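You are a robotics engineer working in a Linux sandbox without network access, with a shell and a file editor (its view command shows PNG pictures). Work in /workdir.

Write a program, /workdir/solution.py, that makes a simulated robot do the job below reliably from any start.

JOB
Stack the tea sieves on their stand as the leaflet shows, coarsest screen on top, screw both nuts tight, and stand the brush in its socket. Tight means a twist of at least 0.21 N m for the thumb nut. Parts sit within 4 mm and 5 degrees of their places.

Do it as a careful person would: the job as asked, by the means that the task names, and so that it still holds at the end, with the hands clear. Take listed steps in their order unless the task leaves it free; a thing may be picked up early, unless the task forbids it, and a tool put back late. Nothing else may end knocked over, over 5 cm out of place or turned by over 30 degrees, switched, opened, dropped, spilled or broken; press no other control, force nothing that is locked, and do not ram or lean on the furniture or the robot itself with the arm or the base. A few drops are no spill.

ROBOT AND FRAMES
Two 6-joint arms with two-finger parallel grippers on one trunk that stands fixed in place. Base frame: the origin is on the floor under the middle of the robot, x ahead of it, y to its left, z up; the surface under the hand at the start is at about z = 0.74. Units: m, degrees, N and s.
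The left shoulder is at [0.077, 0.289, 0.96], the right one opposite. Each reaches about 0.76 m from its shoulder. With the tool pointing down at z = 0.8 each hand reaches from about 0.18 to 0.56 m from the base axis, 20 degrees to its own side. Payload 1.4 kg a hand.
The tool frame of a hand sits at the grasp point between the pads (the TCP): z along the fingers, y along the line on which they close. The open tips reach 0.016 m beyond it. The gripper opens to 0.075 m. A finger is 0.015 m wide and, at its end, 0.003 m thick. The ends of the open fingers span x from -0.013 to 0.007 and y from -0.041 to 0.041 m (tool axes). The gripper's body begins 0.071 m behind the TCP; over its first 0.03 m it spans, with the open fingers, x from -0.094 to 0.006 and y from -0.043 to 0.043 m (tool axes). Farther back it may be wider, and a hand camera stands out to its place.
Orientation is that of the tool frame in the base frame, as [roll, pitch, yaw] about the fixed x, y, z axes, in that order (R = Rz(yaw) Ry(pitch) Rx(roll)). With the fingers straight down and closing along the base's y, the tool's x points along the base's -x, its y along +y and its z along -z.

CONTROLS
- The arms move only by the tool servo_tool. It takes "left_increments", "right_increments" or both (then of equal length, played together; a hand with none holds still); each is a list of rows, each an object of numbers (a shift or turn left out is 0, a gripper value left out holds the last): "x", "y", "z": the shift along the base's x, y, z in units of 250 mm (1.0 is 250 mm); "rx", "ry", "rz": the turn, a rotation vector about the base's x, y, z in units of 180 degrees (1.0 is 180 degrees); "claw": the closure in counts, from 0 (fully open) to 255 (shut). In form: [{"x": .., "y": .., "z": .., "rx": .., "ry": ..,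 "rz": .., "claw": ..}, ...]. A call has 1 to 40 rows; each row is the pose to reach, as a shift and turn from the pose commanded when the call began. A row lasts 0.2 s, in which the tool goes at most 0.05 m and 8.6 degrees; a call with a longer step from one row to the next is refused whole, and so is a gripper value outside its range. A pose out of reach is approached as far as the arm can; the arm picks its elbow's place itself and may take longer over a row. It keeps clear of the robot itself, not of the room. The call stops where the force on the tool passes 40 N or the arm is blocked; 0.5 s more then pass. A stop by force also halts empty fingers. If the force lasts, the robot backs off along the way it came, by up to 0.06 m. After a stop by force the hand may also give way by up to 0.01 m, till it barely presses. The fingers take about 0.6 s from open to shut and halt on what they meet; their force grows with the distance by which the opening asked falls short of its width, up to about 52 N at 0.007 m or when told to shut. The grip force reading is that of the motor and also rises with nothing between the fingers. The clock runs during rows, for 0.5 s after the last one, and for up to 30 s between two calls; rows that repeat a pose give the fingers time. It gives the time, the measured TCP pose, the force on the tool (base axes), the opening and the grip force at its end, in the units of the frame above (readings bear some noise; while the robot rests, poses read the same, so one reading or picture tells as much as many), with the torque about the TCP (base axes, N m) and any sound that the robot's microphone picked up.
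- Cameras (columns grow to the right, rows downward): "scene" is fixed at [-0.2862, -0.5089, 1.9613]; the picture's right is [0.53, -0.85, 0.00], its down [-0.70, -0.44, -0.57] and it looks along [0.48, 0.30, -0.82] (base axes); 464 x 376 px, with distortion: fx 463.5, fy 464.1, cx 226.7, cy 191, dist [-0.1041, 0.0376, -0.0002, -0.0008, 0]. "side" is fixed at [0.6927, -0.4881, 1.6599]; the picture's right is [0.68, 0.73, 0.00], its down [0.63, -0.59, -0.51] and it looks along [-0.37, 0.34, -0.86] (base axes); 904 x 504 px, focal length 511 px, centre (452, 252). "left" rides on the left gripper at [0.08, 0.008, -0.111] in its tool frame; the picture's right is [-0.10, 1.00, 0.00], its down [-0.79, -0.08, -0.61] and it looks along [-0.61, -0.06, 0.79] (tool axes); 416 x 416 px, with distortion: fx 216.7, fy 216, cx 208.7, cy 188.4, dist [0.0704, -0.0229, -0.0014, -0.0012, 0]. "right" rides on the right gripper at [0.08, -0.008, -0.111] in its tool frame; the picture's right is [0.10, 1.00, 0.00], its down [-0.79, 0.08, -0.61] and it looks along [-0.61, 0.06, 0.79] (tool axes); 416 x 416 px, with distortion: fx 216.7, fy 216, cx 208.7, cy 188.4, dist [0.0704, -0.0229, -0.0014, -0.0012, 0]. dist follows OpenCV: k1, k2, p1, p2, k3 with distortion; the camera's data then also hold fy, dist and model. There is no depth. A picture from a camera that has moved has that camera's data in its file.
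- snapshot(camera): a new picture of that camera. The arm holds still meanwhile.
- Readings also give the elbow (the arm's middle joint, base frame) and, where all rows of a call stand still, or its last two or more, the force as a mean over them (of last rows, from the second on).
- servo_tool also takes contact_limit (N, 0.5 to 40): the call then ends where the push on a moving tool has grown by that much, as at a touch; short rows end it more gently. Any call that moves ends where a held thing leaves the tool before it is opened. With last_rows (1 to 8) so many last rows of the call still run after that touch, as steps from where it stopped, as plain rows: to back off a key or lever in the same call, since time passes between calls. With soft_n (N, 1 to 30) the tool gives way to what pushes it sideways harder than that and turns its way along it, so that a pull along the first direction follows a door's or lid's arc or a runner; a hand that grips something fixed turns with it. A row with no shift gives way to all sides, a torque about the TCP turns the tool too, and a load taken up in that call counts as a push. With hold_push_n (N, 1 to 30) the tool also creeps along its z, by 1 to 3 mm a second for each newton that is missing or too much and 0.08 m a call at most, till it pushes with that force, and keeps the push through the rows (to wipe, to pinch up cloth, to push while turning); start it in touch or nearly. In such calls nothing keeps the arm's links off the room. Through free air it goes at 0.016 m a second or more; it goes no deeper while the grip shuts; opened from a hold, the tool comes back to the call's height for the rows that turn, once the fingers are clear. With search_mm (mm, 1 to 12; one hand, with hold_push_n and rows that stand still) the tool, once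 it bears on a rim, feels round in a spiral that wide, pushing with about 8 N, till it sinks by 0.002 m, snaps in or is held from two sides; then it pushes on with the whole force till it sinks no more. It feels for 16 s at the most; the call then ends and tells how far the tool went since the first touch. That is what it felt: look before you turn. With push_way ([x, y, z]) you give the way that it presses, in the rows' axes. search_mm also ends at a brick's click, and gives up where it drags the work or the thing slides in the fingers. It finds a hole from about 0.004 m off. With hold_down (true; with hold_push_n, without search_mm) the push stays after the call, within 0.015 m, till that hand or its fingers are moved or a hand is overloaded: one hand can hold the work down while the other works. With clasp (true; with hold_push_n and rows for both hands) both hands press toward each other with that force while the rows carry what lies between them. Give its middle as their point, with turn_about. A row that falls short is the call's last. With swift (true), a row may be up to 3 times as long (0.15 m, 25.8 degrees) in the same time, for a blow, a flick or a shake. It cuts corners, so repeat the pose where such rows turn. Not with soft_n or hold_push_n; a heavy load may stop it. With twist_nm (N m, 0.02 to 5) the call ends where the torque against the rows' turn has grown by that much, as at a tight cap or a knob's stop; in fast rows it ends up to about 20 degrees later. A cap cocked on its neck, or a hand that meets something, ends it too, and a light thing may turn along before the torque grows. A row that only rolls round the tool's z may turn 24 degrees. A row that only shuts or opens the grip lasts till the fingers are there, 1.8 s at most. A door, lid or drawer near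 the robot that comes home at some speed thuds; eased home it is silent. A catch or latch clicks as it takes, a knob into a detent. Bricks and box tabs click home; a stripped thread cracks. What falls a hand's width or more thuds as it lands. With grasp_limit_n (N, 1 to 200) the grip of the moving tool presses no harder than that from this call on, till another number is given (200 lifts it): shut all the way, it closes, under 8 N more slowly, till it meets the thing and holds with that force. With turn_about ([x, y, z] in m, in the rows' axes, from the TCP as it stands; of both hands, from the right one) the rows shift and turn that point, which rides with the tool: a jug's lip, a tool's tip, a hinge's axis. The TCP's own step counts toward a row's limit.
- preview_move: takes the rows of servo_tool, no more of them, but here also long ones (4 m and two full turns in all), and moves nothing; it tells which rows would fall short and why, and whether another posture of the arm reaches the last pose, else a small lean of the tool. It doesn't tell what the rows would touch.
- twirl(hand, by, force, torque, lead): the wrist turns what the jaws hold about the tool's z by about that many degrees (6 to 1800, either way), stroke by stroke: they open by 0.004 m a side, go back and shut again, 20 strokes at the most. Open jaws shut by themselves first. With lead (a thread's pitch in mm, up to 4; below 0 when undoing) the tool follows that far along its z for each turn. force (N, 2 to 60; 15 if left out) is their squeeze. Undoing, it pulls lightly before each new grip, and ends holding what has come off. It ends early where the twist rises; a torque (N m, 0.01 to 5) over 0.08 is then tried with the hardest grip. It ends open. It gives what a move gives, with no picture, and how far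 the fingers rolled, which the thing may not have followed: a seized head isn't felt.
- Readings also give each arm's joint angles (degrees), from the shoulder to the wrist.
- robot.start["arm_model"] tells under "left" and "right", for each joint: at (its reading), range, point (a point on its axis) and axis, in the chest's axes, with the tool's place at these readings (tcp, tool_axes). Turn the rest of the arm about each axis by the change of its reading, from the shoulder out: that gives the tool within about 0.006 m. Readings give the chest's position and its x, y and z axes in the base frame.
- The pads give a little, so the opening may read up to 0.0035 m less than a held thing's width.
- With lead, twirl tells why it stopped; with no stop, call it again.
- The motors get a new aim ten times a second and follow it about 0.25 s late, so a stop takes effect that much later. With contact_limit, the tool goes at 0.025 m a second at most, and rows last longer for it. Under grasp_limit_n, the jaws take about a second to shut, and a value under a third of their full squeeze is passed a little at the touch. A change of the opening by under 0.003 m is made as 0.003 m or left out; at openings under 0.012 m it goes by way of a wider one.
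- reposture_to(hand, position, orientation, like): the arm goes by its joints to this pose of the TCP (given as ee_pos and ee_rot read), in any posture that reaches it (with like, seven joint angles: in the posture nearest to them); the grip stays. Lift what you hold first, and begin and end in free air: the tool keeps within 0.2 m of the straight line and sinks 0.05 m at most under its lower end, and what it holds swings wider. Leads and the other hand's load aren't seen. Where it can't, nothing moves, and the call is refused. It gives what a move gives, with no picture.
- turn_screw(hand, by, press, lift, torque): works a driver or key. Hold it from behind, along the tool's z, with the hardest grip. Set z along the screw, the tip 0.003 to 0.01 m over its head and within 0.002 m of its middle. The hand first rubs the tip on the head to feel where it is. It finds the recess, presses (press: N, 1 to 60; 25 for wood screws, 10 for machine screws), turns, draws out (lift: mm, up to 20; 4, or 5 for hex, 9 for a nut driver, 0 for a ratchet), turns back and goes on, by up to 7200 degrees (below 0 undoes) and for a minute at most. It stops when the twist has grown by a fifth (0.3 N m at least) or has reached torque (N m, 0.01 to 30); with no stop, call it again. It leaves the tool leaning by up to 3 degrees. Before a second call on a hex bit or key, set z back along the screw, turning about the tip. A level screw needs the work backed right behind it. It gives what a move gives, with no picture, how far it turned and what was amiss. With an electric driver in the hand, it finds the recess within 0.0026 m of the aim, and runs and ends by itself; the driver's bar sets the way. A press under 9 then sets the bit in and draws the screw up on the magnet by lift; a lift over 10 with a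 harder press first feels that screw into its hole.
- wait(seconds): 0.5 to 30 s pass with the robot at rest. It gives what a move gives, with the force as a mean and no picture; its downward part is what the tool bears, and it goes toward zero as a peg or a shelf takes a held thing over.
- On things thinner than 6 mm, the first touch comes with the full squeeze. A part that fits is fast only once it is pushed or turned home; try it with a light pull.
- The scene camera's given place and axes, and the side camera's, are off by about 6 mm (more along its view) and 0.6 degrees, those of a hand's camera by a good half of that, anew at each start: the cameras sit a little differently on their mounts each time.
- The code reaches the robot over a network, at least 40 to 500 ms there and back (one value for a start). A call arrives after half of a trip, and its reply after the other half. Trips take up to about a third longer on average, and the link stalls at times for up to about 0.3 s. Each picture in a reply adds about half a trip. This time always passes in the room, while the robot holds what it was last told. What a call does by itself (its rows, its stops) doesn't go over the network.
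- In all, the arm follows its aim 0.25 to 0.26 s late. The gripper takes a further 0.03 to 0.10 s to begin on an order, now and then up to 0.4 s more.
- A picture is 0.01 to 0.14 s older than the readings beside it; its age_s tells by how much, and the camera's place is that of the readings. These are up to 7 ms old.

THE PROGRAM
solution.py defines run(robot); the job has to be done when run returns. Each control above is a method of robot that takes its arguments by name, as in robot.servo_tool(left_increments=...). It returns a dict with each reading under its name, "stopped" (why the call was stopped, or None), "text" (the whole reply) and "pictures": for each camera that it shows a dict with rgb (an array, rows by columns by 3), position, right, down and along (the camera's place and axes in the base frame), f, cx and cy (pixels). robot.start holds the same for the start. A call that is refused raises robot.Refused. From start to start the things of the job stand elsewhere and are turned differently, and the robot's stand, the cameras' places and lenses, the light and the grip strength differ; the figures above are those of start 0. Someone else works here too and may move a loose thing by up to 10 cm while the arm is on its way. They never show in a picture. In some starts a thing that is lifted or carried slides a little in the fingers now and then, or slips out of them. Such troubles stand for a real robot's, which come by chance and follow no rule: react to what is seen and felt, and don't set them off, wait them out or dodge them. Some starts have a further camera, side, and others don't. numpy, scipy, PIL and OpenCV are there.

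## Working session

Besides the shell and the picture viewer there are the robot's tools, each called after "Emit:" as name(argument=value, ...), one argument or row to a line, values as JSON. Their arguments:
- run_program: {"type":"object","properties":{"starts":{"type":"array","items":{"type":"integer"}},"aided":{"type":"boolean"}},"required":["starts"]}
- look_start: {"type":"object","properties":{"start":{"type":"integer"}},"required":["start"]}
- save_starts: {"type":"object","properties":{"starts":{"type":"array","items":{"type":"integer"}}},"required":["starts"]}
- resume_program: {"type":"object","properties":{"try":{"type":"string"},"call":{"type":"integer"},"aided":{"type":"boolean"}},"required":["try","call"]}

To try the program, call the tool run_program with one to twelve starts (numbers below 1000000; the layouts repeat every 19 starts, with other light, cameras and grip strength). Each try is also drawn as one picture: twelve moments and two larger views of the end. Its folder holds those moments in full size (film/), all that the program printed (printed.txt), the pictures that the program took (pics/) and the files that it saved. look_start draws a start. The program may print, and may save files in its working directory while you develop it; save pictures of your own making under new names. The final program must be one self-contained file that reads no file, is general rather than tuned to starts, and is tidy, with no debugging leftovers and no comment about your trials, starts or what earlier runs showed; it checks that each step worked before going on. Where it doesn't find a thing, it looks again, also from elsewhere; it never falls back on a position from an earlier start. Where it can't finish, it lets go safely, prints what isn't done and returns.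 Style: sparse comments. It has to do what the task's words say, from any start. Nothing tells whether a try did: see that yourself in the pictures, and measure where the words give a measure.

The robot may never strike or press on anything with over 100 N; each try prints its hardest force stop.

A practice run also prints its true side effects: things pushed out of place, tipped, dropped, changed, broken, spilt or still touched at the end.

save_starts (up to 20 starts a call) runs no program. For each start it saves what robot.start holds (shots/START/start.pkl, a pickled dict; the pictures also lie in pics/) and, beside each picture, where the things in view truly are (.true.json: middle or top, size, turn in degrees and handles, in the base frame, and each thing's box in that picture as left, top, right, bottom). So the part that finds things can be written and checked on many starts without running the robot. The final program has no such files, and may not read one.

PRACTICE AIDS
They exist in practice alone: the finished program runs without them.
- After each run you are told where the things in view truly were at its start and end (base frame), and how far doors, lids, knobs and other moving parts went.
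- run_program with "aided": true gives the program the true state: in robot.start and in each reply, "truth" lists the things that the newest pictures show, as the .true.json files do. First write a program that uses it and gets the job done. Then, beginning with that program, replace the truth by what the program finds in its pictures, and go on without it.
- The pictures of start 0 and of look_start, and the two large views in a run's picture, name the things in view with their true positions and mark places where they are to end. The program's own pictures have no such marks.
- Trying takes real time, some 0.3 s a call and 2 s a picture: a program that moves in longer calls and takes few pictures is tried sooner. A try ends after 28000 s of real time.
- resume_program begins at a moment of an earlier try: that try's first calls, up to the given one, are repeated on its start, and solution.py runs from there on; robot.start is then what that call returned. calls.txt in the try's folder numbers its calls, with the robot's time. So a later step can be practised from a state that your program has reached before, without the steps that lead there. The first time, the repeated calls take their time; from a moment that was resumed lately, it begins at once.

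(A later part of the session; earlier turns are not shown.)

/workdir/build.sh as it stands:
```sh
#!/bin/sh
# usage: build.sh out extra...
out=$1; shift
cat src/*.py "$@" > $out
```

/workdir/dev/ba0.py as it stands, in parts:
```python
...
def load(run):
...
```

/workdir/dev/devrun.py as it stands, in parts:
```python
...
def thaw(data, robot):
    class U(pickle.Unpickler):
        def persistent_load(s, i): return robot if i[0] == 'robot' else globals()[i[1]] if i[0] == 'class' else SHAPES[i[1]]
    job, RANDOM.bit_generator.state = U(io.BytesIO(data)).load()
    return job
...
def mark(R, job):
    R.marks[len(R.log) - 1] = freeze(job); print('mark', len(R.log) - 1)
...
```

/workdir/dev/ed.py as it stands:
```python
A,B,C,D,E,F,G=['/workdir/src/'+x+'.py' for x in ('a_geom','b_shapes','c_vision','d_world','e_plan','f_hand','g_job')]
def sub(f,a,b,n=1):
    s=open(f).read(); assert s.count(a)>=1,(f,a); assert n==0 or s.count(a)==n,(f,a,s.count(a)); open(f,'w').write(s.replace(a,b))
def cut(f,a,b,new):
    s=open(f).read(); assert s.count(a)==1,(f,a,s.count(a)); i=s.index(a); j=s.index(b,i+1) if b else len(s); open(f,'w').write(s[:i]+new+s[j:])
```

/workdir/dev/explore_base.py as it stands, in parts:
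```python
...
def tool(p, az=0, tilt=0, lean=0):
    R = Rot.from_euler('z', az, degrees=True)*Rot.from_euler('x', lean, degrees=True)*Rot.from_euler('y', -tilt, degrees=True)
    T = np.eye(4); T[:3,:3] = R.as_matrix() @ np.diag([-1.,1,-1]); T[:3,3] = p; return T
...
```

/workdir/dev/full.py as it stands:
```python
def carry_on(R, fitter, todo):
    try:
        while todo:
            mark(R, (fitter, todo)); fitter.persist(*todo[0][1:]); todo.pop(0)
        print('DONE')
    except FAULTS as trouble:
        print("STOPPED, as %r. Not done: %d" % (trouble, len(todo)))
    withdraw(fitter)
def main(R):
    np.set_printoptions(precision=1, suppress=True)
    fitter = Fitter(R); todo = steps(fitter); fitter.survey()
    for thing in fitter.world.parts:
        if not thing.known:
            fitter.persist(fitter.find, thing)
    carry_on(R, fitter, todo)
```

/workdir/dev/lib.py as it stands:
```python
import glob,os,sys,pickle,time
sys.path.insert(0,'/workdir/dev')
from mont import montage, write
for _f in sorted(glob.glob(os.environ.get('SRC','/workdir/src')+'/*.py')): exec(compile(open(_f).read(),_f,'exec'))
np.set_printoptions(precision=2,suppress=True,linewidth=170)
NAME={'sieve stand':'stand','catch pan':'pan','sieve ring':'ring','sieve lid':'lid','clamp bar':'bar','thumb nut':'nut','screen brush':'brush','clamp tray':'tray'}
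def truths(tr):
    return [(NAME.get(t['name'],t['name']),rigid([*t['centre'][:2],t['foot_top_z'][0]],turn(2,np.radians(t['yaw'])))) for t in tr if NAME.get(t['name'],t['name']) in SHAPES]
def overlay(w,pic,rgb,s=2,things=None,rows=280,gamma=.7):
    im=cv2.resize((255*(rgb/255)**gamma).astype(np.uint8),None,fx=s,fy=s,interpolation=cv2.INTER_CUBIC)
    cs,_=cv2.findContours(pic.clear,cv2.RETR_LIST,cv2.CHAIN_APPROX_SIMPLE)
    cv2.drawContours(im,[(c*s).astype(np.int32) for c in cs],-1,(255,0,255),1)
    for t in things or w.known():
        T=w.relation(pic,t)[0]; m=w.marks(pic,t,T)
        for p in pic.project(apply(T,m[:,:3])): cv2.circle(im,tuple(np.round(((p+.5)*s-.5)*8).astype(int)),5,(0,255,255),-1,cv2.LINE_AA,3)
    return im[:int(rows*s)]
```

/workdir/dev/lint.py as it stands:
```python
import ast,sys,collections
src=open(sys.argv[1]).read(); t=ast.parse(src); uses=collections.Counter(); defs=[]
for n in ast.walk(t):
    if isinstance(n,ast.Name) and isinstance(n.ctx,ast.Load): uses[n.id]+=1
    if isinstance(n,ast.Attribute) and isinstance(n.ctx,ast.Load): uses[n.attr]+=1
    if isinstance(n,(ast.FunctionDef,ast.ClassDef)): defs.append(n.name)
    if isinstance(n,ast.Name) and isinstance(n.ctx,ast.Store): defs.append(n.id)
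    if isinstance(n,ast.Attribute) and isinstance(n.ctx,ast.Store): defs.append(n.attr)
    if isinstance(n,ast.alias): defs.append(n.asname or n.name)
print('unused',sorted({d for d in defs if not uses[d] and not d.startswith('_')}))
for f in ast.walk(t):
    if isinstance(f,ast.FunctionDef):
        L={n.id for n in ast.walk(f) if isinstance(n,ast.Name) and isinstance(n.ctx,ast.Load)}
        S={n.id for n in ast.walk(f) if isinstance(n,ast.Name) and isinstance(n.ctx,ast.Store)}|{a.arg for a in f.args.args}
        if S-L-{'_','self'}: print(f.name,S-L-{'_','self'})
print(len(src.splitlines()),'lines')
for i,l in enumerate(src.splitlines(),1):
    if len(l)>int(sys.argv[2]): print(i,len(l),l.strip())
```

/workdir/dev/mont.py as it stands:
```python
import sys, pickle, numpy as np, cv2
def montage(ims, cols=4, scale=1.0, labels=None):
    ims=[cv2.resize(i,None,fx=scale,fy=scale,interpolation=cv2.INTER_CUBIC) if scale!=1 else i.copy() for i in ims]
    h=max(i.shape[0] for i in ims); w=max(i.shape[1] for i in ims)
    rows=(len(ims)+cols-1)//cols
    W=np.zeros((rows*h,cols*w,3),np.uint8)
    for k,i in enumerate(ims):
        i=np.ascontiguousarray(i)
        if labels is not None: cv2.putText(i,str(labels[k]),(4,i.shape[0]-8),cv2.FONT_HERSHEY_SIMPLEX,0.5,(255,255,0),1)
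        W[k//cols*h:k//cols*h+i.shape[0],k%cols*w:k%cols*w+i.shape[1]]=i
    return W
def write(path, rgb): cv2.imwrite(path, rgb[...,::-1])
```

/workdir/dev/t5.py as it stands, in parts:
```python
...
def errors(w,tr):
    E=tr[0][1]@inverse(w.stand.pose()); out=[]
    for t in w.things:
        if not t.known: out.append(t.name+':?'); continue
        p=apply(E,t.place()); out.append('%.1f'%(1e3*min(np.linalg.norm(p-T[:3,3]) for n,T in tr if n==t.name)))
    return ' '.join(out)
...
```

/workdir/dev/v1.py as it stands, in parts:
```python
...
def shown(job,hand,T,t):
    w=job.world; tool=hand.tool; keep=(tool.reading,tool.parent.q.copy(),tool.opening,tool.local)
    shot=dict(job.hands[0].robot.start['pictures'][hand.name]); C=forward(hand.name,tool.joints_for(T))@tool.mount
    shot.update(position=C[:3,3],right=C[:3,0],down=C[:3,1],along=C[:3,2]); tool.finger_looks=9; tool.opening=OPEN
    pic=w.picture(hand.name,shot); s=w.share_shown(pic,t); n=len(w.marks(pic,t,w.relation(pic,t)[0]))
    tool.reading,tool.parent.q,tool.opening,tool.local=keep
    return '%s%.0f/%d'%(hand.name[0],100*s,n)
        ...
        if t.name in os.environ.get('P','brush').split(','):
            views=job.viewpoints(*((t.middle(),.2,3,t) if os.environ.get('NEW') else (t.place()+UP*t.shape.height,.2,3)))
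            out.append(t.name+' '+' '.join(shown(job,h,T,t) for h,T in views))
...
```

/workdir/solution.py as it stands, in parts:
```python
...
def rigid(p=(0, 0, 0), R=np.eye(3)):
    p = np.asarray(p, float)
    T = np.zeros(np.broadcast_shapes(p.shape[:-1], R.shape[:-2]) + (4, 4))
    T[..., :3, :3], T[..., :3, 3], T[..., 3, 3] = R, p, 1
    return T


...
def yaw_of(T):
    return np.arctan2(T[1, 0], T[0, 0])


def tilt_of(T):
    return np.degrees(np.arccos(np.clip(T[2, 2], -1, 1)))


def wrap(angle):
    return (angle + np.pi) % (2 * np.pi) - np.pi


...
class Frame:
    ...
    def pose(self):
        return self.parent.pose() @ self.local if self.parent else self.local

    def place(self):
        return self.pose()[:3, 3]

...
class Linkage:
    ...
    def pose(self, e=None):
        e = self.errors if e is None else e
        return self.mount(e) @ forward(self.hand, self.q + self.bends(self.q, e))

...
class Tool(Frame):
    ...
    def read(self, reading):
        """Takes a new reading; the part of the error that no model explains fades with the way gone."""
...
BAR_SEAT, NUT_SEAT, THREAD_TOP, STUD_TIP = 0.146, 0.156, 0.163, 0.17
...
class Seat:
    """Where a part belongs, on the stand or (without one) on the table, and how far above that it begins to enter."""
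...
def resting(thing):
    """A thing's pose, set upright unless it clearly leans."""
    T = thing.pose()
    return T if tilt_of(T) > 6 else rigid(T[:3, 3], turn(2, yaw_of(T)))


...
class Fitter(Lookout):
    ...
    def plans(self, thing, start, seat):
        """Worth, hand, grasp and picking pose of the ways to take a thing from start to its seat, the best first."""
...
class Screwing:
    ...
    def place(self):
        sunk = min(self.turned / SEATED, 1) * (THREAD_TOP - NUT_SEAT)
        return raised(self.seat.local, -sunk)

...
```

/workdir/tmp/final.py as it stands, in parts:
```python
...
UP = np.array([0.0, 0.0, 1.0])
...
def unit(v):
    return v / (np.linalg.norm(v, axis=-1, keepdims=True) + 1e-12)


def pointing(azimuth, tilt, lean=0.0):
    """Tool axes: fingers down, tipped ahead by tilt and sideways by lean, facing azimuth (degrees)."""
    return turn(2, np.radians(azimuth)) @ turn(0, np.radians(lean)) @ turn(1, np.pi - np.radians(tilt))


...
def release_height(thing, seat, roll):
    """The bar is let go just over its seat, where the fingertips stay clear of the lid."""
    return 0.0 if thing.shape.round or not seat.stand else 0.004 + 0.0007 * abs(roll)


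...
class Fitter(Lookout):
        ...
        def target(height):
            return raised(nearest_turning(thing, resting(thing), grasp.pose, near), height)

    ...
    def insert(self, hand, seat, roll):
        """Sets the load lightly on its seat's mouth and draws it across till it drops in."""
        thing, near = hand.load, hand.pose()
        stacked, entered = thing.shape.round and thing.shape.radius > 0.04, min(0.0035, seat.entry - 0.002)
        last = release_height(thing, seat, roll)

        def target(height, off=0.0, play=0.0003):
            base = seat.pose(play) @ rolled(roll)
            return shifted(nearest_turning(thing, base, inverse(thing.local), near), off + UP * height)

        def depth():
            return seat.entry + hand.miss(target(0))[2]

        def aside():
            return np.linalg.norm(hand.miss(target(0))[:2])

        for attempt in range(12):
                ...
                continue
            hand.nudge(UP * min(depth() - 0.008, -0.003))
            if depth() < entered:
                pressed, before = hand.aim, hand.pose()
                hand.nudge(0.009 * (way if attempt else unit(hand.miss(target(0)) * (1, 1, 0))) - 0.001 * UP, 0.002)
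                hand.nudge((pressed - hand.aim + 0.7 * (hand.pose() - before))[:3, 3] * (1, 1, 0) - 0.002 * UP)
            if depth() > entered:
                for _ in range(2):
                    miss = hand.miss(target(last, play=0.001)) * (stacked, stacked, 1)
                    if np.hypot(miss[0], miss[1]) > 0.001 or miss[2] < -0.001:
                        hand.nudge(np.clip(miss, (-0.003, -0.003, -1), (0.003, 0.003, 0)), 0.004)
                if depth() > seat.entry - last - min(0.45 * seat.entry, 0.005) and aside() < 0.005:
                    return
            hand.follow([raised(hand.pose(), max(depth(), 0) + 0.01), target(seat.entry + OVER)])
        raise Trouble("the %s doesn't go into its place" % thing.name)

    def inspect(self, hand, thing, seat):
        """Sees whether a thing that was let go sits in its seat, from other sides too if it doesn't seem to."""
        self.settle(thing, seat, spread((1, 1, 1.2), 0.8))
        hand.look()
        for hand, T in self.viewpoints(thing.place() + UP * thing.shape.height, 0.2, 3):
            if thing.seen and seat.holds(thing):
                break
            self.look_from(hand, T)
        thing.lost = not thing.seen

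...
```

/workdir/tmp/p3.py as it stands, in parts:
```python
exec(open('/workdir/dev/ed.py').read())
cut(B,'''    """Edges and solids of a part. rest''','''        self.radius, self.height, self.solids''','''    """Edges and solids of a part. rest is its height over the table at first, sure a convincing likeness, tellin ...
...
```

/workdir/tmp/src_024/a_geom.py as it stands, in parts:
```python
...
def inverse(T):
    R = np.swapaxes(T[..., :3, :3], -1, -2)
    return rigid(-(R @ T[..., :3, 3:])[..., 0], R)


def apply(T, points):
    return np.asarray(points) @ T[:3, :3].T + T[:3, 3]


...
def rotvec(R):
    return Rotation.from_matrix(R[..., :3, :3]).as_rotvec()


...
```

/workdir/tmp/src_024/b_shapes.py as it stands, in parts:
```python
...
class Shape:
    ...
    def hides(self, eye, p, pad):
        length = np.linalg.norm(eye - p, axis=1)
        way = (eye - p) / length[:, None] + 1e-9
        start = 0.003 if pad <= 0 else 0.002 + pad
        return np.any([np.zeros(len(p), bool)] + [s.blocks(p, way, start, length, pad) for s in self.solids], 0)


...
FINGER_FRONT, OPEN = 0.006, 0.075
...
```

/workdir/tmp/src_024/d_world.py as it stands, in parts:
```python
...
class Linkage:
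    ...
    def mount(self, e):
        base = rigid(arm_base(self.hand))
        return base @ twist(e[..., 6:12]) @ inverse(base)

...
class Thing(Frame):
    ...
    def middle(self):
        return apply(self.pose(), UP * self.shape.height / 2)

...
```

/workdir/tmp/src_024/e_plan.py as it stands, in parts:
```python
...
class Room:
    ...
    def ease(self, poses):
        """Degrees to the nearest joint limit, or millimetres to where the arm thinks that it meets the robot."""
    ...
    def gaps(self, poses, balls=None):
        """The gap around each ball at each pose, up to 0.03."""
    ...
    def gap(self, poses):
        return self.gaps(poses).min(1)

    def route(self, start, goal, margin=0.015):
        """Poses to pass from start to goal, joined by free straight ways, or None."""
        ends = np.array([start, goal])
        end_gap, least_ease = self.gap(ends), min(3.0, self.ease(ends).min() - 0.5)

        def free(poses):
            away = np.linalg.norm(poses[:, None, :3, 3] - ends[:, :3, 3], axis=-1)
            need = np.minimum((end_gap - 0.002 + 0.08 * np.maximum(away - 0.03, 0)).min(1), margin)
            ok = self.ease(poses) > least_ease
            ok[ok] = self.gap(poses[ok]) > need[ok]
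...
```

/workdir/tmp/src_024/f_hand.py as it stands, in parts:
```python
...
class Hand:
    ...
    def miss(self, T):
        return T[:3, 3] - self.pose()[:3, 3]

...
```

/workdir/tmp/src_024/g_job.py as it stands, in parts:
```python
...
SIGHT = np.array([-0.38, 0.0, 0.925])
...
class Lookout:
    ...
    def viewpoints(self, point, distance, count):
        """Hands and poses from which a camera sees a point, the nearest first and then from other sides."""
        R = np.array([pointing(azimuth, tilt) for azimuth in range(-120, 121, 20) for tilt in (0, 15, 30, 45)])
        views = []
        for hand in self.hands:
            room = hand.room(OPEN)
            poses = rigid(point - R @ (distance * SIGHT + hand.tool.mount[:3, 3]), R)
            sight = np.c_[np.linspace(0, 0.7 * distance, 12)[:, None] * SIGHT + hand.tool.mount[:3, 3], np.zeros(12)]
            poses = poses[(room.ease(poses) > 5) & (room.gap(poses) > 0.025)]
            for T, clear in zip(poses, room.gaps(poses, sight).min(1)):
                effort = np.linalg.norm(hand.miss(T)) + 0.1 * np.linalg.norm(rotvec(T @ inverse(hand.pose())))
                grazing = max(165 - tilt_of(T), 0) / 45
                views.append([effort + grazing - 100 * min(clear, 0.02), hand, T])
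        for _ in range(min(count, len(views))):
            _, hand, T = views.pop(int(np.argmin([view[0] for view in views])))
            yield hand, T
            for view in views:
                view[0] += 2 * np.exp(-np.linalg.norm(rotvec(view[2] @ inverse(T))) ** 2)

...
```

Emit:
run_program(
  starts=[94],
  aided=true,
)

```text
start 94: the program ran to its end; ended at 381 s after 221 calls; force stops 0; side effects: none; picture: runs/026_start94/film.png
truly, at the start (base frame, m): sieve stand middle [0.547, 0.028, 0.825], turned -85.0 degrees; catch pan middle [0.551, 0.391, 0.759], turned 90.0 degrees; sieve ring middle [0.419, 0.391, 0.765], turned 90.0 degrees; fine screen middle [0.424, -0.31, 0.756], turned 92.0 degrees; sieve ring middle [0.419, 0.259, 0.765], turned 90.0 degrees; medium screen middle [0.545, -0.181, 0.756], turned 112.0 degrees; sieve ring middle [0.551, 0.259, 0.765], turned 90.0 degrees; coarse screen middle [0.419, -0.185, 0.756], turned 132.0 degrees; sieve lid middle [0.548, -0.305, 0.761], turned 92.0 degrees; clamp bar middle [0.41, 0.04, 0.761], turned -90.0 degrees; screen brush middle [0.354, -0.045, 0.794], turned 90.0 degrees; thumb nut middle [0.355, 0.115, 0.752], turned 90.0 degrees; thumb nut middle [0.355, 0.045, 0.752], turned 90.0 degrees; clamp tray middle [0.385, 0.04, 0.752], turned -90.0 degrees; ring tray middle [0.485, 0.325, 0.746], turned -90.0 degrees; screen tray middle [0.484, -0.246, 0.746], turned -88.0 degrees
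truly, at the end (base frame, m): sieve stand middle [0.547, 0.028, 0.825], turned -85.0 degrees; catch pan middle [0.547, 0.029, 0.765], turned 15.0 degrees; sieve ring middle [0.548, 0.028, 0.827], turned 7.0 degrees; fine screen middle [0.549, 0.028, 0.795], turned 110.0 degrees; sieve ring middle [0.548, 0.028, 0.861], turned 65.0 degrees; medium screen middle [0.549, 0.029, 0.829], turned 120.0 degrees; sieve ring middle [0.548, 0.029, 0.793], turned 38.0 degrees; coarse screen middle [0.548, 0.029, 0.863], turned 153.0 degrees; sieve lid middle [0.549, 0.027, 0.891], turned 131.0 degrees; clamp bar middle [0.547, 0.029, 0.891], turned -85.0 degrees; screen brush middle [0.354, -0.045, 0.794], turned 90.0 degrees; thumb nut middle [0.355, 0.115, 0.752], turned 90.0 degrees; thumb nut middle [0.355, 0.045, 0.752], turned 90.0 degrees; ring tray middle [0.485, 0.325, 0.746], turned -90.0 degrees; screen tray middle [0.484, -0.246, 0.746], turned -88.0 degrees
191 Trying again, as the bar is out of reach
196 Found bar [425.  47. 761.] tilt 1 0.98 T 410 40 761 -90.0 0
220 DONE
calls 221 real 916
```

```bash
cd /workdir; cp tmp/final_025.py solution.py; cat > dev/b6.py <<'EOF'
"""b6.py RUN: believed minus true places (mm) of the stand and the clamp tray's things at each mark."""
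exec(open('/workdir/dev/lib.py').read()); exec(open('/workdir/dev/devrun.py').read())
class Replay: pass
LOG,M=pickle.load(open(f'/workdir/runs/{sys.argv[1]}/log.pkl','rb'))
TR=truths(LOG[0][2]['truth'])
for k in sorted(M):
    job=thaw(M[k],Replay())[0]; w=job.world; out=[]
    for t in w.things:
        if t.name in ('stand','bar','tray','brush','nut','lid') and t.parent is not w.stand:
            T=min((T for n,T in TR if n==t.name),key=lambda T:np.linalg.norm(T[:3,3]-t.place()))
            out.append('%s%s(%.0f,%.0f,%.0f;%.0f)'%(t.name,'!'*t.lost,*(1e3*(t.place()-T[:3,3])),np.degrees(wrap(2*(yaw_of(t.pose())-yaw_of(T))))/2*(not t.shape.round)))
    print(k,' '.join(out))
bar=w.parts[9]
for hand in job.hands:
    print(hand.name,np.degrees(hand.tool.parent.errors[:6]),1e3*hand.tool.parent.errors[6:9])
seat=Seat(w.stand,rigid((0,0,BAR_SEAT)),STUD_TIP-BAR_SEAT)
print('plans',len(job.plans(bar,resting(bar),seat)),'tilt',tilt_of(bar.pose()),'back',w.back)
for name in ('stand','tray','brush'):
    t=[t for t in w.things if t.name==name][0]; t.known,keep=False,t.known
    if name!='stand': print('without',name,len(job.plans(bar,resting(bar),seat)))
    t.known=keep
EOF
OMP_NUM_THREADS=1 python dev/b6.py 026_start94; grep -a -n -A12 "^@.* lid " runs/026_start94/trace.txt | cut -c1-150; head -20 runs/026_start94/trace.txt | cut -c1-100
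```

```text
10 stand(11,5,-1;0) lid(14,5,-0;-0) bar(11,4,-0;0) nut(11,4,0;-0) nut(10,4,0;0) brush(11,4,1;0) tray(11,4,1;0)
34 stand(10,6,-0;-0) lid(13,5,-0;-0) bar(11,5,-0;0) nut(10,5,0;-0) nut(10,5,0;0) brush(11,4,1;0) tray(10,5,1;1)
58 stand(11,5,-0;-0) lid(14,4,-1;-0) bar(8,-2,-6;1) nut(11,4,0;-0) nut(10,4,0;0) brush(12,4,1;0) tray(11,4,1;1)
79 stand(12,5,-0;-0) lid(13,3,-0;-0) bar(9,-2,-6;1) nut(12,4,0;-0) nut(12,4,0;0) brush(12,4,1;0) tray(12,4,1;0)
100 stand(15,8,-0;-0) lid(17,7,-0;-0) bar(12,3,-7;1) nut(15,7,0;-0) nut(14,7,0;0) brush(15,7,1;0) tray(14,7,1;0)
124 stand(15,8,-0;-0) lid(18,7,-0;-0) bar(12,3,-7;1) nut(15,7,0;-0) nut(15,7,0;0) brush(16,7,1;0) tray(15,7,1;0)
144 stand(15,8,-0;-0) lid(17,7,-0;-0) bar(12,2,-7;1) nut(15,7,-0;-0) nut(15,7,0;0) brush(15,7,1;0) tray(15,7,1;1)
166 stand(15,8,-0;-0) lid(17,7,-0;-0) bar(12,2,-7;1) nut(15,7,0;-0) nut(14,7,0;0) brush(15,7,1;0) tray(15,7,1;1)
191 stand(15,8,-0;-0) bar(12,2,-7;1) nut(15,7,0;-0) nut(15,7,0;0) brush(16,7,1;0) tray(15,7,1;1)
left [ 0.03  0.23  0.03 -3.18 -1.56  1.32] [-1.69  2.53 -1.55]
right [ 0.04  0.06 -0.44 -1.54 -1.19  2.45] [ 7.    0.95 -2.11]
plans 0 tilt 4.343843731387258 back 0.666900933868952
without tray 16
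without brush 0
75:@166 lid right [ 565. -298.  744.] tilt 36 lean 1 az -2
76-   @176 held 0.0151 0.96 tilt 0.5 ('T', 546, -305, 790, 92.0, 1)
77-   @177 over [-1.5 -1.  31.8] tilt 0.3 az 34 roll 0
78-      @184 nudge [-0.5  0.   5.7] tilt 0.5 0.93 0.90 -1.0
79-      @185 nudge [2.6 1.  2.2] tilt 0.7 0.93 0.90 -2.4
80-      @186 nudge [1.6 0.4 1.9] tilt 0.7 0.93 0.90 -0.8
81-      @187 nudge [0.3 0.1 1.4] tilt 0.5 0.93 0.90 0.0
82-      @188 nudge [-0.1  0.   1. ] tilt 0.5 0.93 0.90 0.4
83-   @191 left True [0.6 1.7 0.3] tilt 0.4 0.89 0.92 ('T', 549, 27, 891, 131.0, 0)
84-mark 191
85-Trying again, as the bar is out of reach
86-@191 find bar
87-      recognised bar [426.  48. 759.] tilt 2 0.99
      recognised stand [565.  37. 825.] tilt 0 0.93
      recognised ring [564. 267. 765.] tilt 0 1.00
      recognised bar [428.  45. 761.] tilt 0 0.97
      recognised nut [372.  49. 752.] tilt 0 0.86
      recognised tray [403.  45. 753.] tilt 0 0.96
      recognised medium screen [ 562. -174.  756.] tilt 0 1.00
      recognised coarse screen [ 436. -180.  756.] tilt 0 0.98
      recognised lid [ 567. -298.  761.] tilt 0 1.00
      recognised nut [366. 119. 752.] tilt 0 1.00
      recognised ring [428. 395. 765.] tilt 0 1.00
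      recognised ring [429. 264. 765.] tilt 0 0.99
      recognised fine screen [ 439. -306.  756.] tilt 0 0.98
      recognised pan [558. 396. 759.] tilt 0 0.99
@10 survey, unknown: []
mark 10
@10 pan left [558. 396. 744.] tilt 30 lean 0 az 3
   @20 held 0.0046 0.83 tilt 0.8 ('T', 546, 388, 791, 92.0, 0)
   @22 over [-0.5 -0.8 27.4] tilt 0.1 az -73 roll 0
      @28 nudge [0.8 1.2 3.6] tilt 0.2 0.79 0.86 1.3
      @29 nudge [-0.9 -1.7  0.4] tilt 1.2 0.79 0.86 -0.3
```

```bash
cd /workdir && cat > tmp/e.py <<'EOF'
exec(open('dev/ed.py').read())
sub(E,'''    def route(self, start, goal, margin=0.015):
''','''    def hiding(self, eyes, point):
        """How many things stand between a point and each of the eyes."""
        points = np.tile(point, (len(eyes), 1))
        return sum((shape.hides(apply(to_thing, eyes), apply(to_thing, points), 0.002)
                    for to_thing, shape in self.things), np.zeros(len(eyes)))

    def route(self, start, goal, margin=0.015):
''')
cut(G,'''        for hand in self.hands:
            room = hand.room(OPEN)
''','''        for _ in range(min(count, len(views))):''','''        for hand, farther in itertools.product(self.hands, (0, 0.04, 0.08)):
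            room, eye = hand.room(OPEN), hand.tool.mount[:3, 3]
            poses = rigid(point - R @ ((distance + farther) * SIGHT + eye), R)
            poses = poses[(room.ease(poses) > 5) & (room.gap(poses) > 0.025)]
            sight = np.c_[np.linspace(0, 0.7 * distance + farther, 12)[:, None] * SIGHT + eye, np.zeros(12)]
            blocked = room.hiding(poses[:, :3, :3] @ eye + poses[:, :3, 3], point)
            blocked -= 100 * np.minimum(room.gaps(poses, sight).min(1), 0.02)
            for T, drawback in zip(poses, blocked + 15 * farther):
                effort = np.linalg.norm(hand.miss(T)) + 0.1 * np.linalg.norm(rotvec(T @ inverse(hand.pose())))
                grazing = max(165 - tilt_of(T), 0) / 45
                views.append([effort + grazing + drawback, hand, T])
''')
EOF
python tmp/e.py; OMP_NUM_THREADS=1 P=brush,screen,ring,bar python dev/v1.py 0 1 2 3 5 9 16 | cut -c1-260
```

```text
0 [0.46 0.01] -92 ring l100/216 r100/215 l100/217 | ring l100/215 l97/208 r97/208 | ring l100/216 r99/212 l99/212 | bar l84/147 l83/145 r83/144 | brush r67/18 r55/11 r55/11 0.6s
1 [0.44 0.08] -93 ring l99/224 l100/215 l100/214 | ring l100/217 l100/215 l100/224 | ring l100/217 l99/223 l100/224 | bar l89/155 l80/139 r83/145 | brush r67/18 r67/18 l64/18 0.5s
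2 [0.56 0.16] -83 ring l100/215 l100/210 l100/216 | ring l100/216 r100/210 l88/188 | ring l100/214 l99/211 l100/213 | bar l84/147 l82/143 l83/146 | brush r65/22 l67/18 r67/22 0.4s
3 [0.51 0.1 ] 91 ring l100/215 r100/211 l77/167 | ring l100/215 l98/211 r100/181 | ring l100/215 l99/211 r99/208 | bar l86/150 l81/141 l83/146 | brush l67/20 l69/20 l67/24 0.4s
5 [0.59 0.02] -82 ring l100/212 r100/180 l85/127 | ring l100/213 r100/210 l78/122 | ring l100/211 r100/212 l86/182 | bar l82/108 r82/146 l82/146 | brush r65/22 r65/22 l67/20 0.4s
9 [ 0.53 -0.06] -91 ring r100/215 l100/214 r79/170 | ring r100/213 l100/213 r82/174 | ring r100/213 l99/208 r99/211 | bar r82/143 r83/145 l87/132 | brush r67/18 r67/18 l69/20 0.4s
16 [0.45 0.1 ] 3 ring l100/223 l100/215 r100/214 | ring l97/207 l99/224 l100/221 | ring l100/214 l99/224 r100/214 | bar l79/138 l85/148 r83/146 | brush r67/20 r69/20 l67/20 0.5s
```

```bash
cd /workdir && sed -i 's/blocked + 15 \* farther/blocked + 30 * farther/' src/g_job.py && cat >> dev/v1.py <<'EOF'
    if os.environ.get('S'):
        t.lost=True
        print('    search',' | '.join(' '.join(shown(job,h,T,t) for h,T in job.viewpoints(*v)) for v in ((t.place(),.232,3),(t.place(),.172,3),(t.middle(),.188,3),(t.place(),.24,6))))
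EOF
OMP_NUM_THREADS=1 S=1 P=brush python dev/v1.py 0 1 2 3 5 7 9 15 16 18 | cut -c1-200; echo OLD; SRC=/workdir/tmp/src_024 OMP_NUM_THREADS=1 S=1 P=brush python dev/v1.py 0 3 5 16 | cut -c1-200
```

```text
0 [0.46 0.01] -92 brush r67/18 r55/11 r55/11 0.2s
    search r65/30 r67/32 r67/32 | r69/36 r71/36 l65/30 | r71/36 r69/36 r64/28 | r65/28 r65/30 r64/28 l68/28 r65/30 r65/22
1 [0.44 0.08] -93 brush r67/18 r65/22 l64/18 0.1s
    search r65/30 r67/32 l65/28 | r69/36 r67/28 r65/30 | r71/36 r69/36 r64/28 | r65/28 r65/30 r64/28 l68/28 r65/30 l61/14
2 [0.56 0.16] -83 brush r65/22 l67/18 r67/22 0.1s
    search r65/30 r68/32 l68/32 | r69/36 r69/36 l68/28 | r69/36 r68/26 l69/36 | r64/28 r67/30 l67/30 r65/30 l67/22 r65/28
3 [0.51 0.1 ] 91 brush l67/20 l67/24 l67/24 0.1s
    search l64/28 l64/28 l67/20 | l65/30 | l64/28 l65/26 l67/24 | l65/30 l67/28 l65/26 l65/26 l67/20 l67/20
5 [0.59 0.02] -82 brush r65/22 r65/22 l67/20 0.1s
    search r65/30 r67/32 l68/32 | r69/36 r69/36 l68/28 | r69/36 r69/36 l69/36 | r64/28 r65/30 l67/30 r64/28 l67/28 l64/28
7 [0.5  0.15] -83 brush l67/18 r67/22 l56/15 0.1s
    search r65/30 r68/32 l68/32 | r69/36 r69/36 l69/36 | r69/36 r68/26 l69/36 | r64/28 r67/30 r67/30 l64/28 l67/22 r65/30
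9 [ 0.53 -0.06] -91 brush r67/18 r65/22 r67/20 0.1s
    search r65/30 r67/32 r67/32 | r69/36 r71/36 l65/30 | r69/36 r64/28 r71/36 | r64/28 r65/30 r65/30 r65/30 l68/28 r64/28
15 [ 0.53 -0.01] -88 brush r67/18 r65/22 l69/20 0.1s
    search r65/30 r67/32 l67/32 | r69/36 r71/36 r65/30 | r69/36 r68/26 l71/36 | r65/28 r65/30 r64/28 r65/30 r65/30 l69/24
16 [0.45 0.1 ] 3 brush r67/20 r65/26 l67/20 0.1s
    search r67/26 l34/15 r65/26 | r67/28 r67/30 r65/30 | r68/26 r64/28 l65/26 | r67/26 l36/15 r65/26 r67/28 l35/14 r67/28
18 [0.55 0.03] -85 brush r64/18 r67/22 l67/22 0.1s
    search r65/30 r67/32 l67/32 | r71/36 r71/36 r65/30 | r69/36 r68/26 l71/36 | r65/28 r65/30 r65/28 r65/30 r65/30 l69/24
OLD
0 [0.46 0.01] -92 brush r67/18 r67/26 l65/22 0.2s
    search r65/30 r67/32 r67/32 |  | r71/36 r69/36 l71/36 | r65/28 r65/30 r64/28 l65/28 r65/30 r64/28
3 [0.51 0.1 ] 91 brush  0.0s
    search  |  |  | l65/30
5 [0.59 0.02] -82 brush r65/22 r65/26 r65/22 0.0s
    search r65/30 r67/32 l68/32 |  | r69/36 r69/36 l69/36 | r64/28 r65/30 l67/30 r64/28 l64/28 r65/30
16 [0.45 0.1 ] 3 brush r65/26 0.0s
    search  |  |  | 
```

```bash
cd /workdir && cat > tmp/e.py <<'EOF'
exec(open('dev/ed.py').read())
sub(G,'self.viewpoints(thing.place() + UP * thing.shape.height, 0.2, 3)','self.viewpoints(thing.middle(), 0.21, 3)')
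sub(G,'''        last = release_height(thing, seat, roll)

''','''        last = release_height(thing, seat, roll)
        # A screen slides ahead a little as the tilted fingers open.
        lead = 0.0007 * unit(near[:3, 0] * (1, 1, 0)) * thing.name.endswith("screen")

''')
sub(G,'''                    miss = hand.miss(target(last, play=0.001)) * (stacked, stacked, 1)
                    if np.hypot(miss[0], miss[1]) > 0.001 or miss[2] < -0.001:
''','''                    miss = hand.miss(target(last, lead, play=0.002)) * (stacked, stacked, 1)
                    if np.hypot(miss[0], miss[1]) > 0.0008 or miss[2] < -0.001:
''')
sub('dev/v1.py',"job.viewpoints(*((t.middle(),.2,3,t) if os.environ.get('NEW') else (t.place()+UP*t.shape.height,.2,3)))","job.viewpoints(t.middle(),.21,3)")
EOF
python tmp/e.py; python -c "
import numpy as np,glob
for f in sorted(glob.glob('src/*.py')): exec(open(f).read())
print('tool x at azimuth 0, tilt 22:',pointing(0,22)[:,0].round(2),'z',pointing(0,22)[:,2].round(2))"
OMP_NUM_THREADS=1 P="brush,fine screen,coarse screen,pan,lid,bar" python dev/v1.py 0 2 3 5 6 9 16 | sed 's/ screen//g' | cut -c1-240; OMP_NUM_THREADS=1 P=nut,ring python dev/v1.py 0 3 5 16 | cut -c1-240;  ./build.sh tmp/final.py && python dev/lint.py tmp/final.py 120; diff tmp/final_025.py tmp/final.py | grep -c '^[<>]'
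```

```text
tool x at azimuth 0, tilt 22: [-0.93  0.   -0.37] z [ 0.37  0.   -0.93]
0 [0.46 0.01] -92 pan r64/114 l100/151 l81/123 | fine l53/62 r52/62 l52/62 | coarse l51/61 l51/60 r52/62 | lid l100/110 l100/110 r100/110 | bar l84/144 l87/149 r87/150 | brush r67/26 r65/30 r65/30 0.6s
2 [0.56 0.16] -83 pan l100/188 l100/153 r88/120 | fine l52/62 l42/50 l50/51 | coarse l42/50 l41/49 l41/49 | lid l100/110 l100/110 r100/107 | bar l85/146 l87/149 r81/140 | brush r65/26 r65/30 l67/30 0.5s
3 [0.51 0.1 ] 91 pan l67/120 l100/149 l100/150 | fine l51/61 l53/62 l53/62 | coarse l53/62 l52/61 l52/61 | lid l100/107 l100/110 l100/110 | bar l85/144 l79/134 l84/144 | brush l67/24 l67/28 l67/28 0.5s
5 [0.59 0.02] -82 pan l100/152 r100/153 l100/134 | fine l41/49 r42/50 l42/44 | coarse l41/50 l42/50 r42/44 | lid l100/107 r100/107 l92/98 | bar l84/144 r82/141 l81/140 | brush r65/26 r65/30 l67/30 0.5s
6 [0.43 0.14] -93 pan l100/187 l71/127 l98/147 | fine l52/61 l53/62 l53/62 | coarse l52/62 l53/62 l78/87 | lid l100/107 l100/106 l100/106 | bar l88/150 l75/128 l77/131 | brush r67/26 r65/30 l67/26 0.6s
9 [ 0.53 -0.06] -91 pan r65/117 r100/150 l100/187 | fine r51/61 l41/49 r42/50 | coarse r42/50 l42/50 r42/51 | lid r100/110 l100/107 r100/110 | bar r81/139 l81/139 r84/144 | brush r65/26 r65/30 l65/30 0.5s
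16 [0.45 0.1 ] 3 pan l100/188 r100/187 l100/131 | fine l52/62 r42/50 l41/49 | coarse l52/62 l79/88 l78/86 | lid l100/107 l100/107 r100/110 | bar l81/137 l84/143 r83/143 | brush r65/30 r67/24 r67/24 0.5s
0 [0.46 0.01] -92 ring l96/213 r97/216 l97/215 | ring l96/215 r90/201 l91/203 | ring l96/215 l97/216 r97/216 | nut r100/55 r100/62 l100/61 | nut l100/55 l100/61 r100/66 | nut r100/55 r100/62 l100/61 0.6s
3 [0.51 0.1 ] 91 ring l95/211 l96/209 l96/211 | ring l96/214 l90/198 l96/213 | ring l96/214 l96/213 l95/212 | nut l100/55 l100/62 r100/66 | nut l100/60 l100/62 r100/66 | nut l100/55 l100/62 r100/66 0.5s
5 [0.59 0.02] -82 ring l96/206 r96/205 l100/183 | ring l96/206 r100/180 l78/120 | ring l96/206 l96/206 r100/180 | nut r100/66 r100/65 l100/65 | nut l100/61 l100/65 r100/65 | nut r100/66 r100/65 l100/65 0.5s
16 [0.45 0.1 ] 3 ring l95/207 r97/208 l97/206 | ring l96/211 l96/214 l96/213 | ring l96/212 l96/224 l96/224 | nut l100/60 l100/61 r100/66 | nut l100/55 l100/55 l100/53 | nut l100/60 l100/61 r100/66 0.5s
unused ['run']
marks {'eye'}
marks {'eye'}
2013 lines
28
```

```bash
cd /workdir && sed 's/job.viewpoints(t.middle(),.21,3)/job.viewpoints(t.place()+UP*t.shape.height,.2,3)/' dev/v1.py > tmp/v1old.py && SRC=/workdir/tmp/src_024 OMP_NUM_THREADS=1 P="fine screen,coarse screen,pan" python tmp/v1old.py 0 2 3 5 6 9 16 | sed 's/ screen//g' | cut -c1-200; ./build.sh solution.py dev/devrun.py dev/spy.py dev/full.py && python -c "import solution" && cp -r src tmp/src_027
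```

```text
0 [0.46 0.01] -92 pan r100/190 r70/122 | fine l55/65 r54/64 l54/64 | coarse l53/62 r42/51 l42/51 0.2s
2 [0.56 0.16] -83 pan l100/190 | fine l54/64 l42/51 l32/39 | coarse l42/51 l43/52 l42/51 0.1s
3 [0.51 0.1 ] 91 pan l100/188 l68/119 | fine l54/64 l55/65 l55/65 | coarse l55/65 l53/62 l43/52 0.1s
5 [0.59 0.02] -82 pan  | fine l32/39 l33/40 r32/39 | coarse l32/40 r32/40 l32/39 0.1s
6 [0.43 0.14] -93 pan r100/189 | fine l54/64 l54/64 l54/64 | coarse l54/64 l54/64 l79/87 0.1s
9 [ 0.53 -0.06] -91 pan r100/188 | fine r54/64 l42/51 r41/48 | coarse r42/51 l43/52 r43/52 0.1s
16 [0.45 0.1 ] 3 pan l100/189 r100/190 | fine l54/64 r42/51 l42/51 | coarse l54/64 l79/87 l80/87 0.1s
```

Emit:
run_program(
  starts=[111,117,136,106],
)

```text
start 111: the program ran to its end; ended at 1092 s after 499 calls; force stops 0; side effects: none; picture: runs/027_start111/film.png
truly, at the start (base frame, m): sieve stand middle [0.453, 0.101, 0.825], turned 3.0 degrees; catch pan middle [0.407, 0.395, 0.759], turned 88.0 degrees; sieve ring middle [0.276, 0.4, 0.765], turned 88.0 degrees; fine screen middle [0.282, -0.304, 0.756], turned 92.0 degrees; sieve ring middle [0.27, 0.268, 0.765], turned 88.0 degrees; medium screen middle [0.403, -0.174, 0.756], turned 112.0 degrees; sieve ring middle [0.402, 0.263, 0.765], turned 88.0 degrees; coarse screen middle [0.277, -0.179, 0.756], turned 132.0 degrees; sieve lid middle [0.407, -0.299, 0.761], turned 92.0 degrees; clamp bar middle [0.252, 0.033, 0.761], turned -88.0 degrees; screen brush middle [0.198, -0.053, 0.794], turned 92.0 degrees; thumb nut middle [0.195, 0.107, 0.752], turned 92.0 degrees; thumb nut middle [0.197, 0.037, 0.752], turned 92.0 degrees; clamp tray middle [0.227, 0.032, 0.752], turned -88.0 degrees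; ring tray middle [0.339, 0.332, 0.746], turned -92.0 degrees; screen tray middle [0.342, -0.239, 0.746], turned -88.0 degrees
truly, at the end (base frame, m): sieve stand middle [0.453, 0.101, 0.825], turned 3.0 degrees; catch pan middle [0.454, 0.101, 0.765], turned 81.0 degrees; sieve ring middle [0.452, 0.101, 0.861], turned -8.0 degrees; fine screen middle [0.454, 0.101, 0.795], turned 88.0 degrees; sieve ring middle [0.452, 0.101, 0.827], turned 158.0 degrees; medium screen middle [0.454, 0.102, 0.829], turned 170.0 degrees; sieve ring middle [0.453, 0.1, 0.793], turned 101.0 degrees; coarse screen middle [0.454, 0.101, 0.863], turned -171.0 degrees; sieve lid middle [0.452, 0.1, 0.891], turned 138.0 degrees; clamp bar middle [0.453, 0.101, 0.891], turned 3.0 degrees; screen brush middle [0.535, 0.059, 0.801], turned 52.0 degrees; thumb nut middle [0.373, 0.097, 0.904], turned 138.0 degrees; thumb nut middle [0.533, 0.106, 0.904], turned -40.0 degrees; ring tray middle [0.339, 0.332, 0.746], turned -92.0 degrees; screen tray middle [0.342, -0.239, 0.746], turned -88.0 degrees; green t-shirt middle [0.517, 0.602, 0.777], its own corners (two of the hem, then the upper outer ends) [[0.507, 0.519, 0.742], [0.489, 0.609, 0.742], [0.618, 0.619, 0.741], [0.442, 0.545, 0.741]], the middle of its top edge [0.586, 0.69, 0.747], 17% lying open
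496 DONE
calls 499 real 3785

start 117: the program ran to its end; ended at 1129 s after 487 calls; force stops 0; side effects: none; picture: runs/027_start117/film.png
truly, at the start (base frame, m): sieve stand middle [0.512, 0.105, 0.825], turned 91.0 degrees; catch pan middle [0.502, 0.432, 0.759], turned 86.0 degrees; sieve ring middle [0.37, 0.441, 0.765], turned 86.0 degrees; fine screen middle [0.367, -0.278, 0.756], turned 88.0 degrees; sieve ring middle [0.362, 0.309, 0.765], turned 86.0 degrees; medium screen middle [0.496, -0.156, 0.756], turned 108.0 degrees; sieve ring middle [0.494, 0.301, 0.765], turned 86.0 degrees; coarse screen middle [0.371, -0.153, 0.756], turned 128.0 degrees; sieve lid middle [0.492, -0.281, 0.761], turned 88.0 degrees; clamp bar middle [0.354, 0.077, 0.761], turned -91.0 degrees; screen brush middle [0.296, -0.007, 0.794], turned 89.0 degrees; thumb nut middle [0.3, 0.153, 0.752], turned 89.0 degrees; thumb nut middle [0.299, 0.083, 0.752], turned 89.0 degrees; clamp tray middle [0.329, 0.078, 0.752], turned -91.0 degrees; ring tray middle [0.432, 0.371, 0.746], turned -94.0 degrees; screen tray middle [0.432, -0.217, 0.746], turned -92.0 degrees
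truly, at the end (base frame, m): sieve stand middle [0.512, 0.105, 0.825], turned 90.0 degrees; catch pan middle [0.513, 0.104, 0.765], turned -16.0 degrees; sieve ring middle [0.512, 0.104, 0.861], turned 27.0 degrees; fine screen middle [0.513, 0.106, 0.795], turned 44.0 degrees; sieve ring middle [0.512, 0.104, 0.827], turned 41.0 degrees; medium screen middle [0.513, 0.105, 0.829], turned 113.0 degrees; sieve ring middle [0.513, 0.104, 0.793], turned -1.0 degrees; coarse screen middle [0.512, 0.105, 0.863], turned 146.0 degrees; sieve lid middle [0.512, 0.105, 0.891], turned 125.0 degrees; clamp bar middle [0.513, 0.104, 0.891], turned -90.0 degrees; screen brush middle [0.558, 0.183, 0.801], turned 98.0 degrees; thumb nut middle [0.513, 0.025, 0.904], turned -28.0 degrees; thumb nut middle [0.511, 0.185, 0.904], turned 99.0 degrees; ring tray middle [0.432, 0.371, 0.746], turned -94.0 degrees; screen tray middle [0.432, -0.217, 0.746], turned -92.0 degrees; clamp tray middle [0.329, 0.078, 0.752], turned -91.0 degrees
486 DONE
calls 487 real 3850

start 136: the program ran to its end; ended at 1127 s after 535 calls; force stops 0; side effects: none; picture: runs/027_start136/film.png
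truly, at the start (base frame, m): sieve stand middle [0.512, 0.105, 0.825], turned 91.0 degrees; catch pan middle [0.502, 0.432, 0.759], turned 86.0 degrees; sieve ring middle [0.37, 0.441, 0.765], turned 86.0 degrees; fine screen middle [0.367, -0.278, 0.756], turned 88.0 degrees; sieve ring middle [0.362, 0.309, 0.765], turned 86.0 degrees; medium screen middle [0.496, -0.156, 0.756], turned 108.0 degrees; sieve ring middle [0.494, 0.301, 0.765], turned 86.0 degrees; coarse screen middle [0.371, -0.153, 0.756], turned 128.0 degrees; sieve lid middle [0.492, -0.281, 0.761], turned 88.0 degrees; clamp bar middle [0.354, 0.077, 0.761], turned -91.0 degrees; screen brush middle [0.296, -0.007, 0.794], turned 89.0 degrees; thumb nut middle [0.3, 0.153, 0.752], turned 89.0 degrees; thumb nut middle [0.299, 0.083, 0.752], turned 89.0 degrees; clamp tray middle [0.329, 0.078, 0.752], turned -91.0 degrees; screen tray middle [0.432, -0.217, 0.746], turned -92.0 degrees; ring tray middle [0.432, 0.371, 0.746], turned -94.0 degrees
truly, at the end (base frame, m): sieve stand middle [0.512, 0.105, 0.825], turned 90.0 degrees; catch pan middle [0.512, 0.104, 0.765], turned -11.0 degrees; sieve ring middle [0.513, 0.104, 0.861], turned 30.0 degrees; fine screen middle [0.511, 0.104, 0.795], turned 44.0 degrees; sieve ring middle [0.513, 0.105, 0.827], turned 47.0 degrees; medium screen middle [0.514, 0.105, 0.829], turned 116.0 degrees; sieve ring middle [0.512, 0.104, 0.793], turned 2.0 degrees; coarse screen middle [0.512, 0.104, 0.863], turned 146.0 degrees; sieve lid middle [0.512, 0.104, 0.891], turned 123.0 degrees; clamp bar middle [0.512, 0.104, 0.891], turned -89.0 degrees; screen brush middle [0.559, 0.183, 0.801], turned 100.0 degrees; thumb nut middle [0.513, 0.025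, 0.904], turned -28.0 degrees; thumb nut middle [0.511, 0.185, 0.904], turned 90.0 degrees; ring tray middle [0.432, 0.371, 0.746], turned -94.0 degrees; screen tray middle [0.432, -0.217, 0.746], turned -92.0 degrees; clamp tray middle [0.328, 0.078, 0.752], turned -91.0 degrees
534 DONE
calls 535 real 4194

start 106: the program ran to its end; ended at 1003 s after 562 calls; force stops 0; side effects: none; picture: runs/027_start106/film.png
truly, at the start (base frame, m): sieve stand middle [0.547, 0.115, 0.825], turned -92.0 degrees; catch pan middle [0.551, 0.441, 0.759], turned 90.0 degrees; sieve ring middle [0.419, 0.441, 0.765], turned 90.0 degrees; fine screen middle [0.42, -0.254, 0.756], turned 92.0 degrees; sieve ring middle [0.419, 0.309, 0.765], turned 90.0 degrees; medium screen middle [0.541, -0.124, 0.756], turned 112.0 degrees; sieve ring middle [0.551, 0.309, 0.765], turned 90.0 degrees; coarse screen middle [0.415, -0.129, 0.756], turned 132.0 degrees; sieve lid middle [0.544, -0.249, 0.761], turned 92.0 degrees; clamp bar middle [0.41, 0.09, 0.761], turned -90.0 degrees; screen brush middle [0.354, 0.005, 0.794], turned 90.0 degrees; thumb nut middle [0.355, 0.165, 0.752], turned 90.0 degrees; thumb nut middle [0.355, 0.095, 0.752], turned 90.0 degrees; clamp tray middle [0.385, 0.09, 0.752], turned -90.0 degrees; ring tray middle [0.485, 0.375, 0.746], turned -90.0 degrees; screen tray middle [0.48, -0.189, 0.746], turned -88.0 degrees
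truly, at the end (base frame, m): sieve stand middle [0.547, 0.115, 0.825], turned -92.0 degrees; catch pan middle [0.547, 0.115, 0.765], turned 7.0 degrees; sieve ring middle [0.547, 0.115, 0.827], turned 2.0 degrees; fine screen middle [0.548, 0.116, 0.795], turned 138.0 degrees; sieve ring middle [0.547, 0.115, 0.793], turned 21.0 degrees; medium screen middle [0.548, 0.115, 0.829], turned 133.0 degrees; sieve ring middle [0.548, 0.115, 0.861], turned 118.0 degrees; coarse screen middle [0.547, 0.115, 0.863], turned 150.0 degrees; sieve lid middle [0.548, 0.115, 0.891], turned 127.0 degrees; clamp bar middle [0.547, 0.115, 0.891], turned -92.0 degrees; screen brush middle [0.497, 0.039, 0.801], turned 52.0 degrees; thumb nut middle [0.55, 0.195, 0.904], turned 85.0 degrees; thumb nut middle [0.544, 0.035, 0.904], turned 58.0 degrees; ring tray middle [0.485, 0.375, 0.746], turned -90.0 degrees; screen tray middle [0.48, -0.189, 0.746], turned -88.0 degrees; clamp tray middle [0.384, 0.089, 0.752], turned -90.0 degrees
195 Trying again, as the bar is out of reach
200 Found bar [422.  91. 761.] tilt 1 0.96
200 Trying again, as the bar is out of reach
204 Found bar [422.  91. 761.] tilt 2 0.94
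204 Trying again, as the bar is out of reach
214 Trying again, as no way to carry the bar
231 Trying again, as no way to carry the bar
559 DONE
calls 562 real 3815
```

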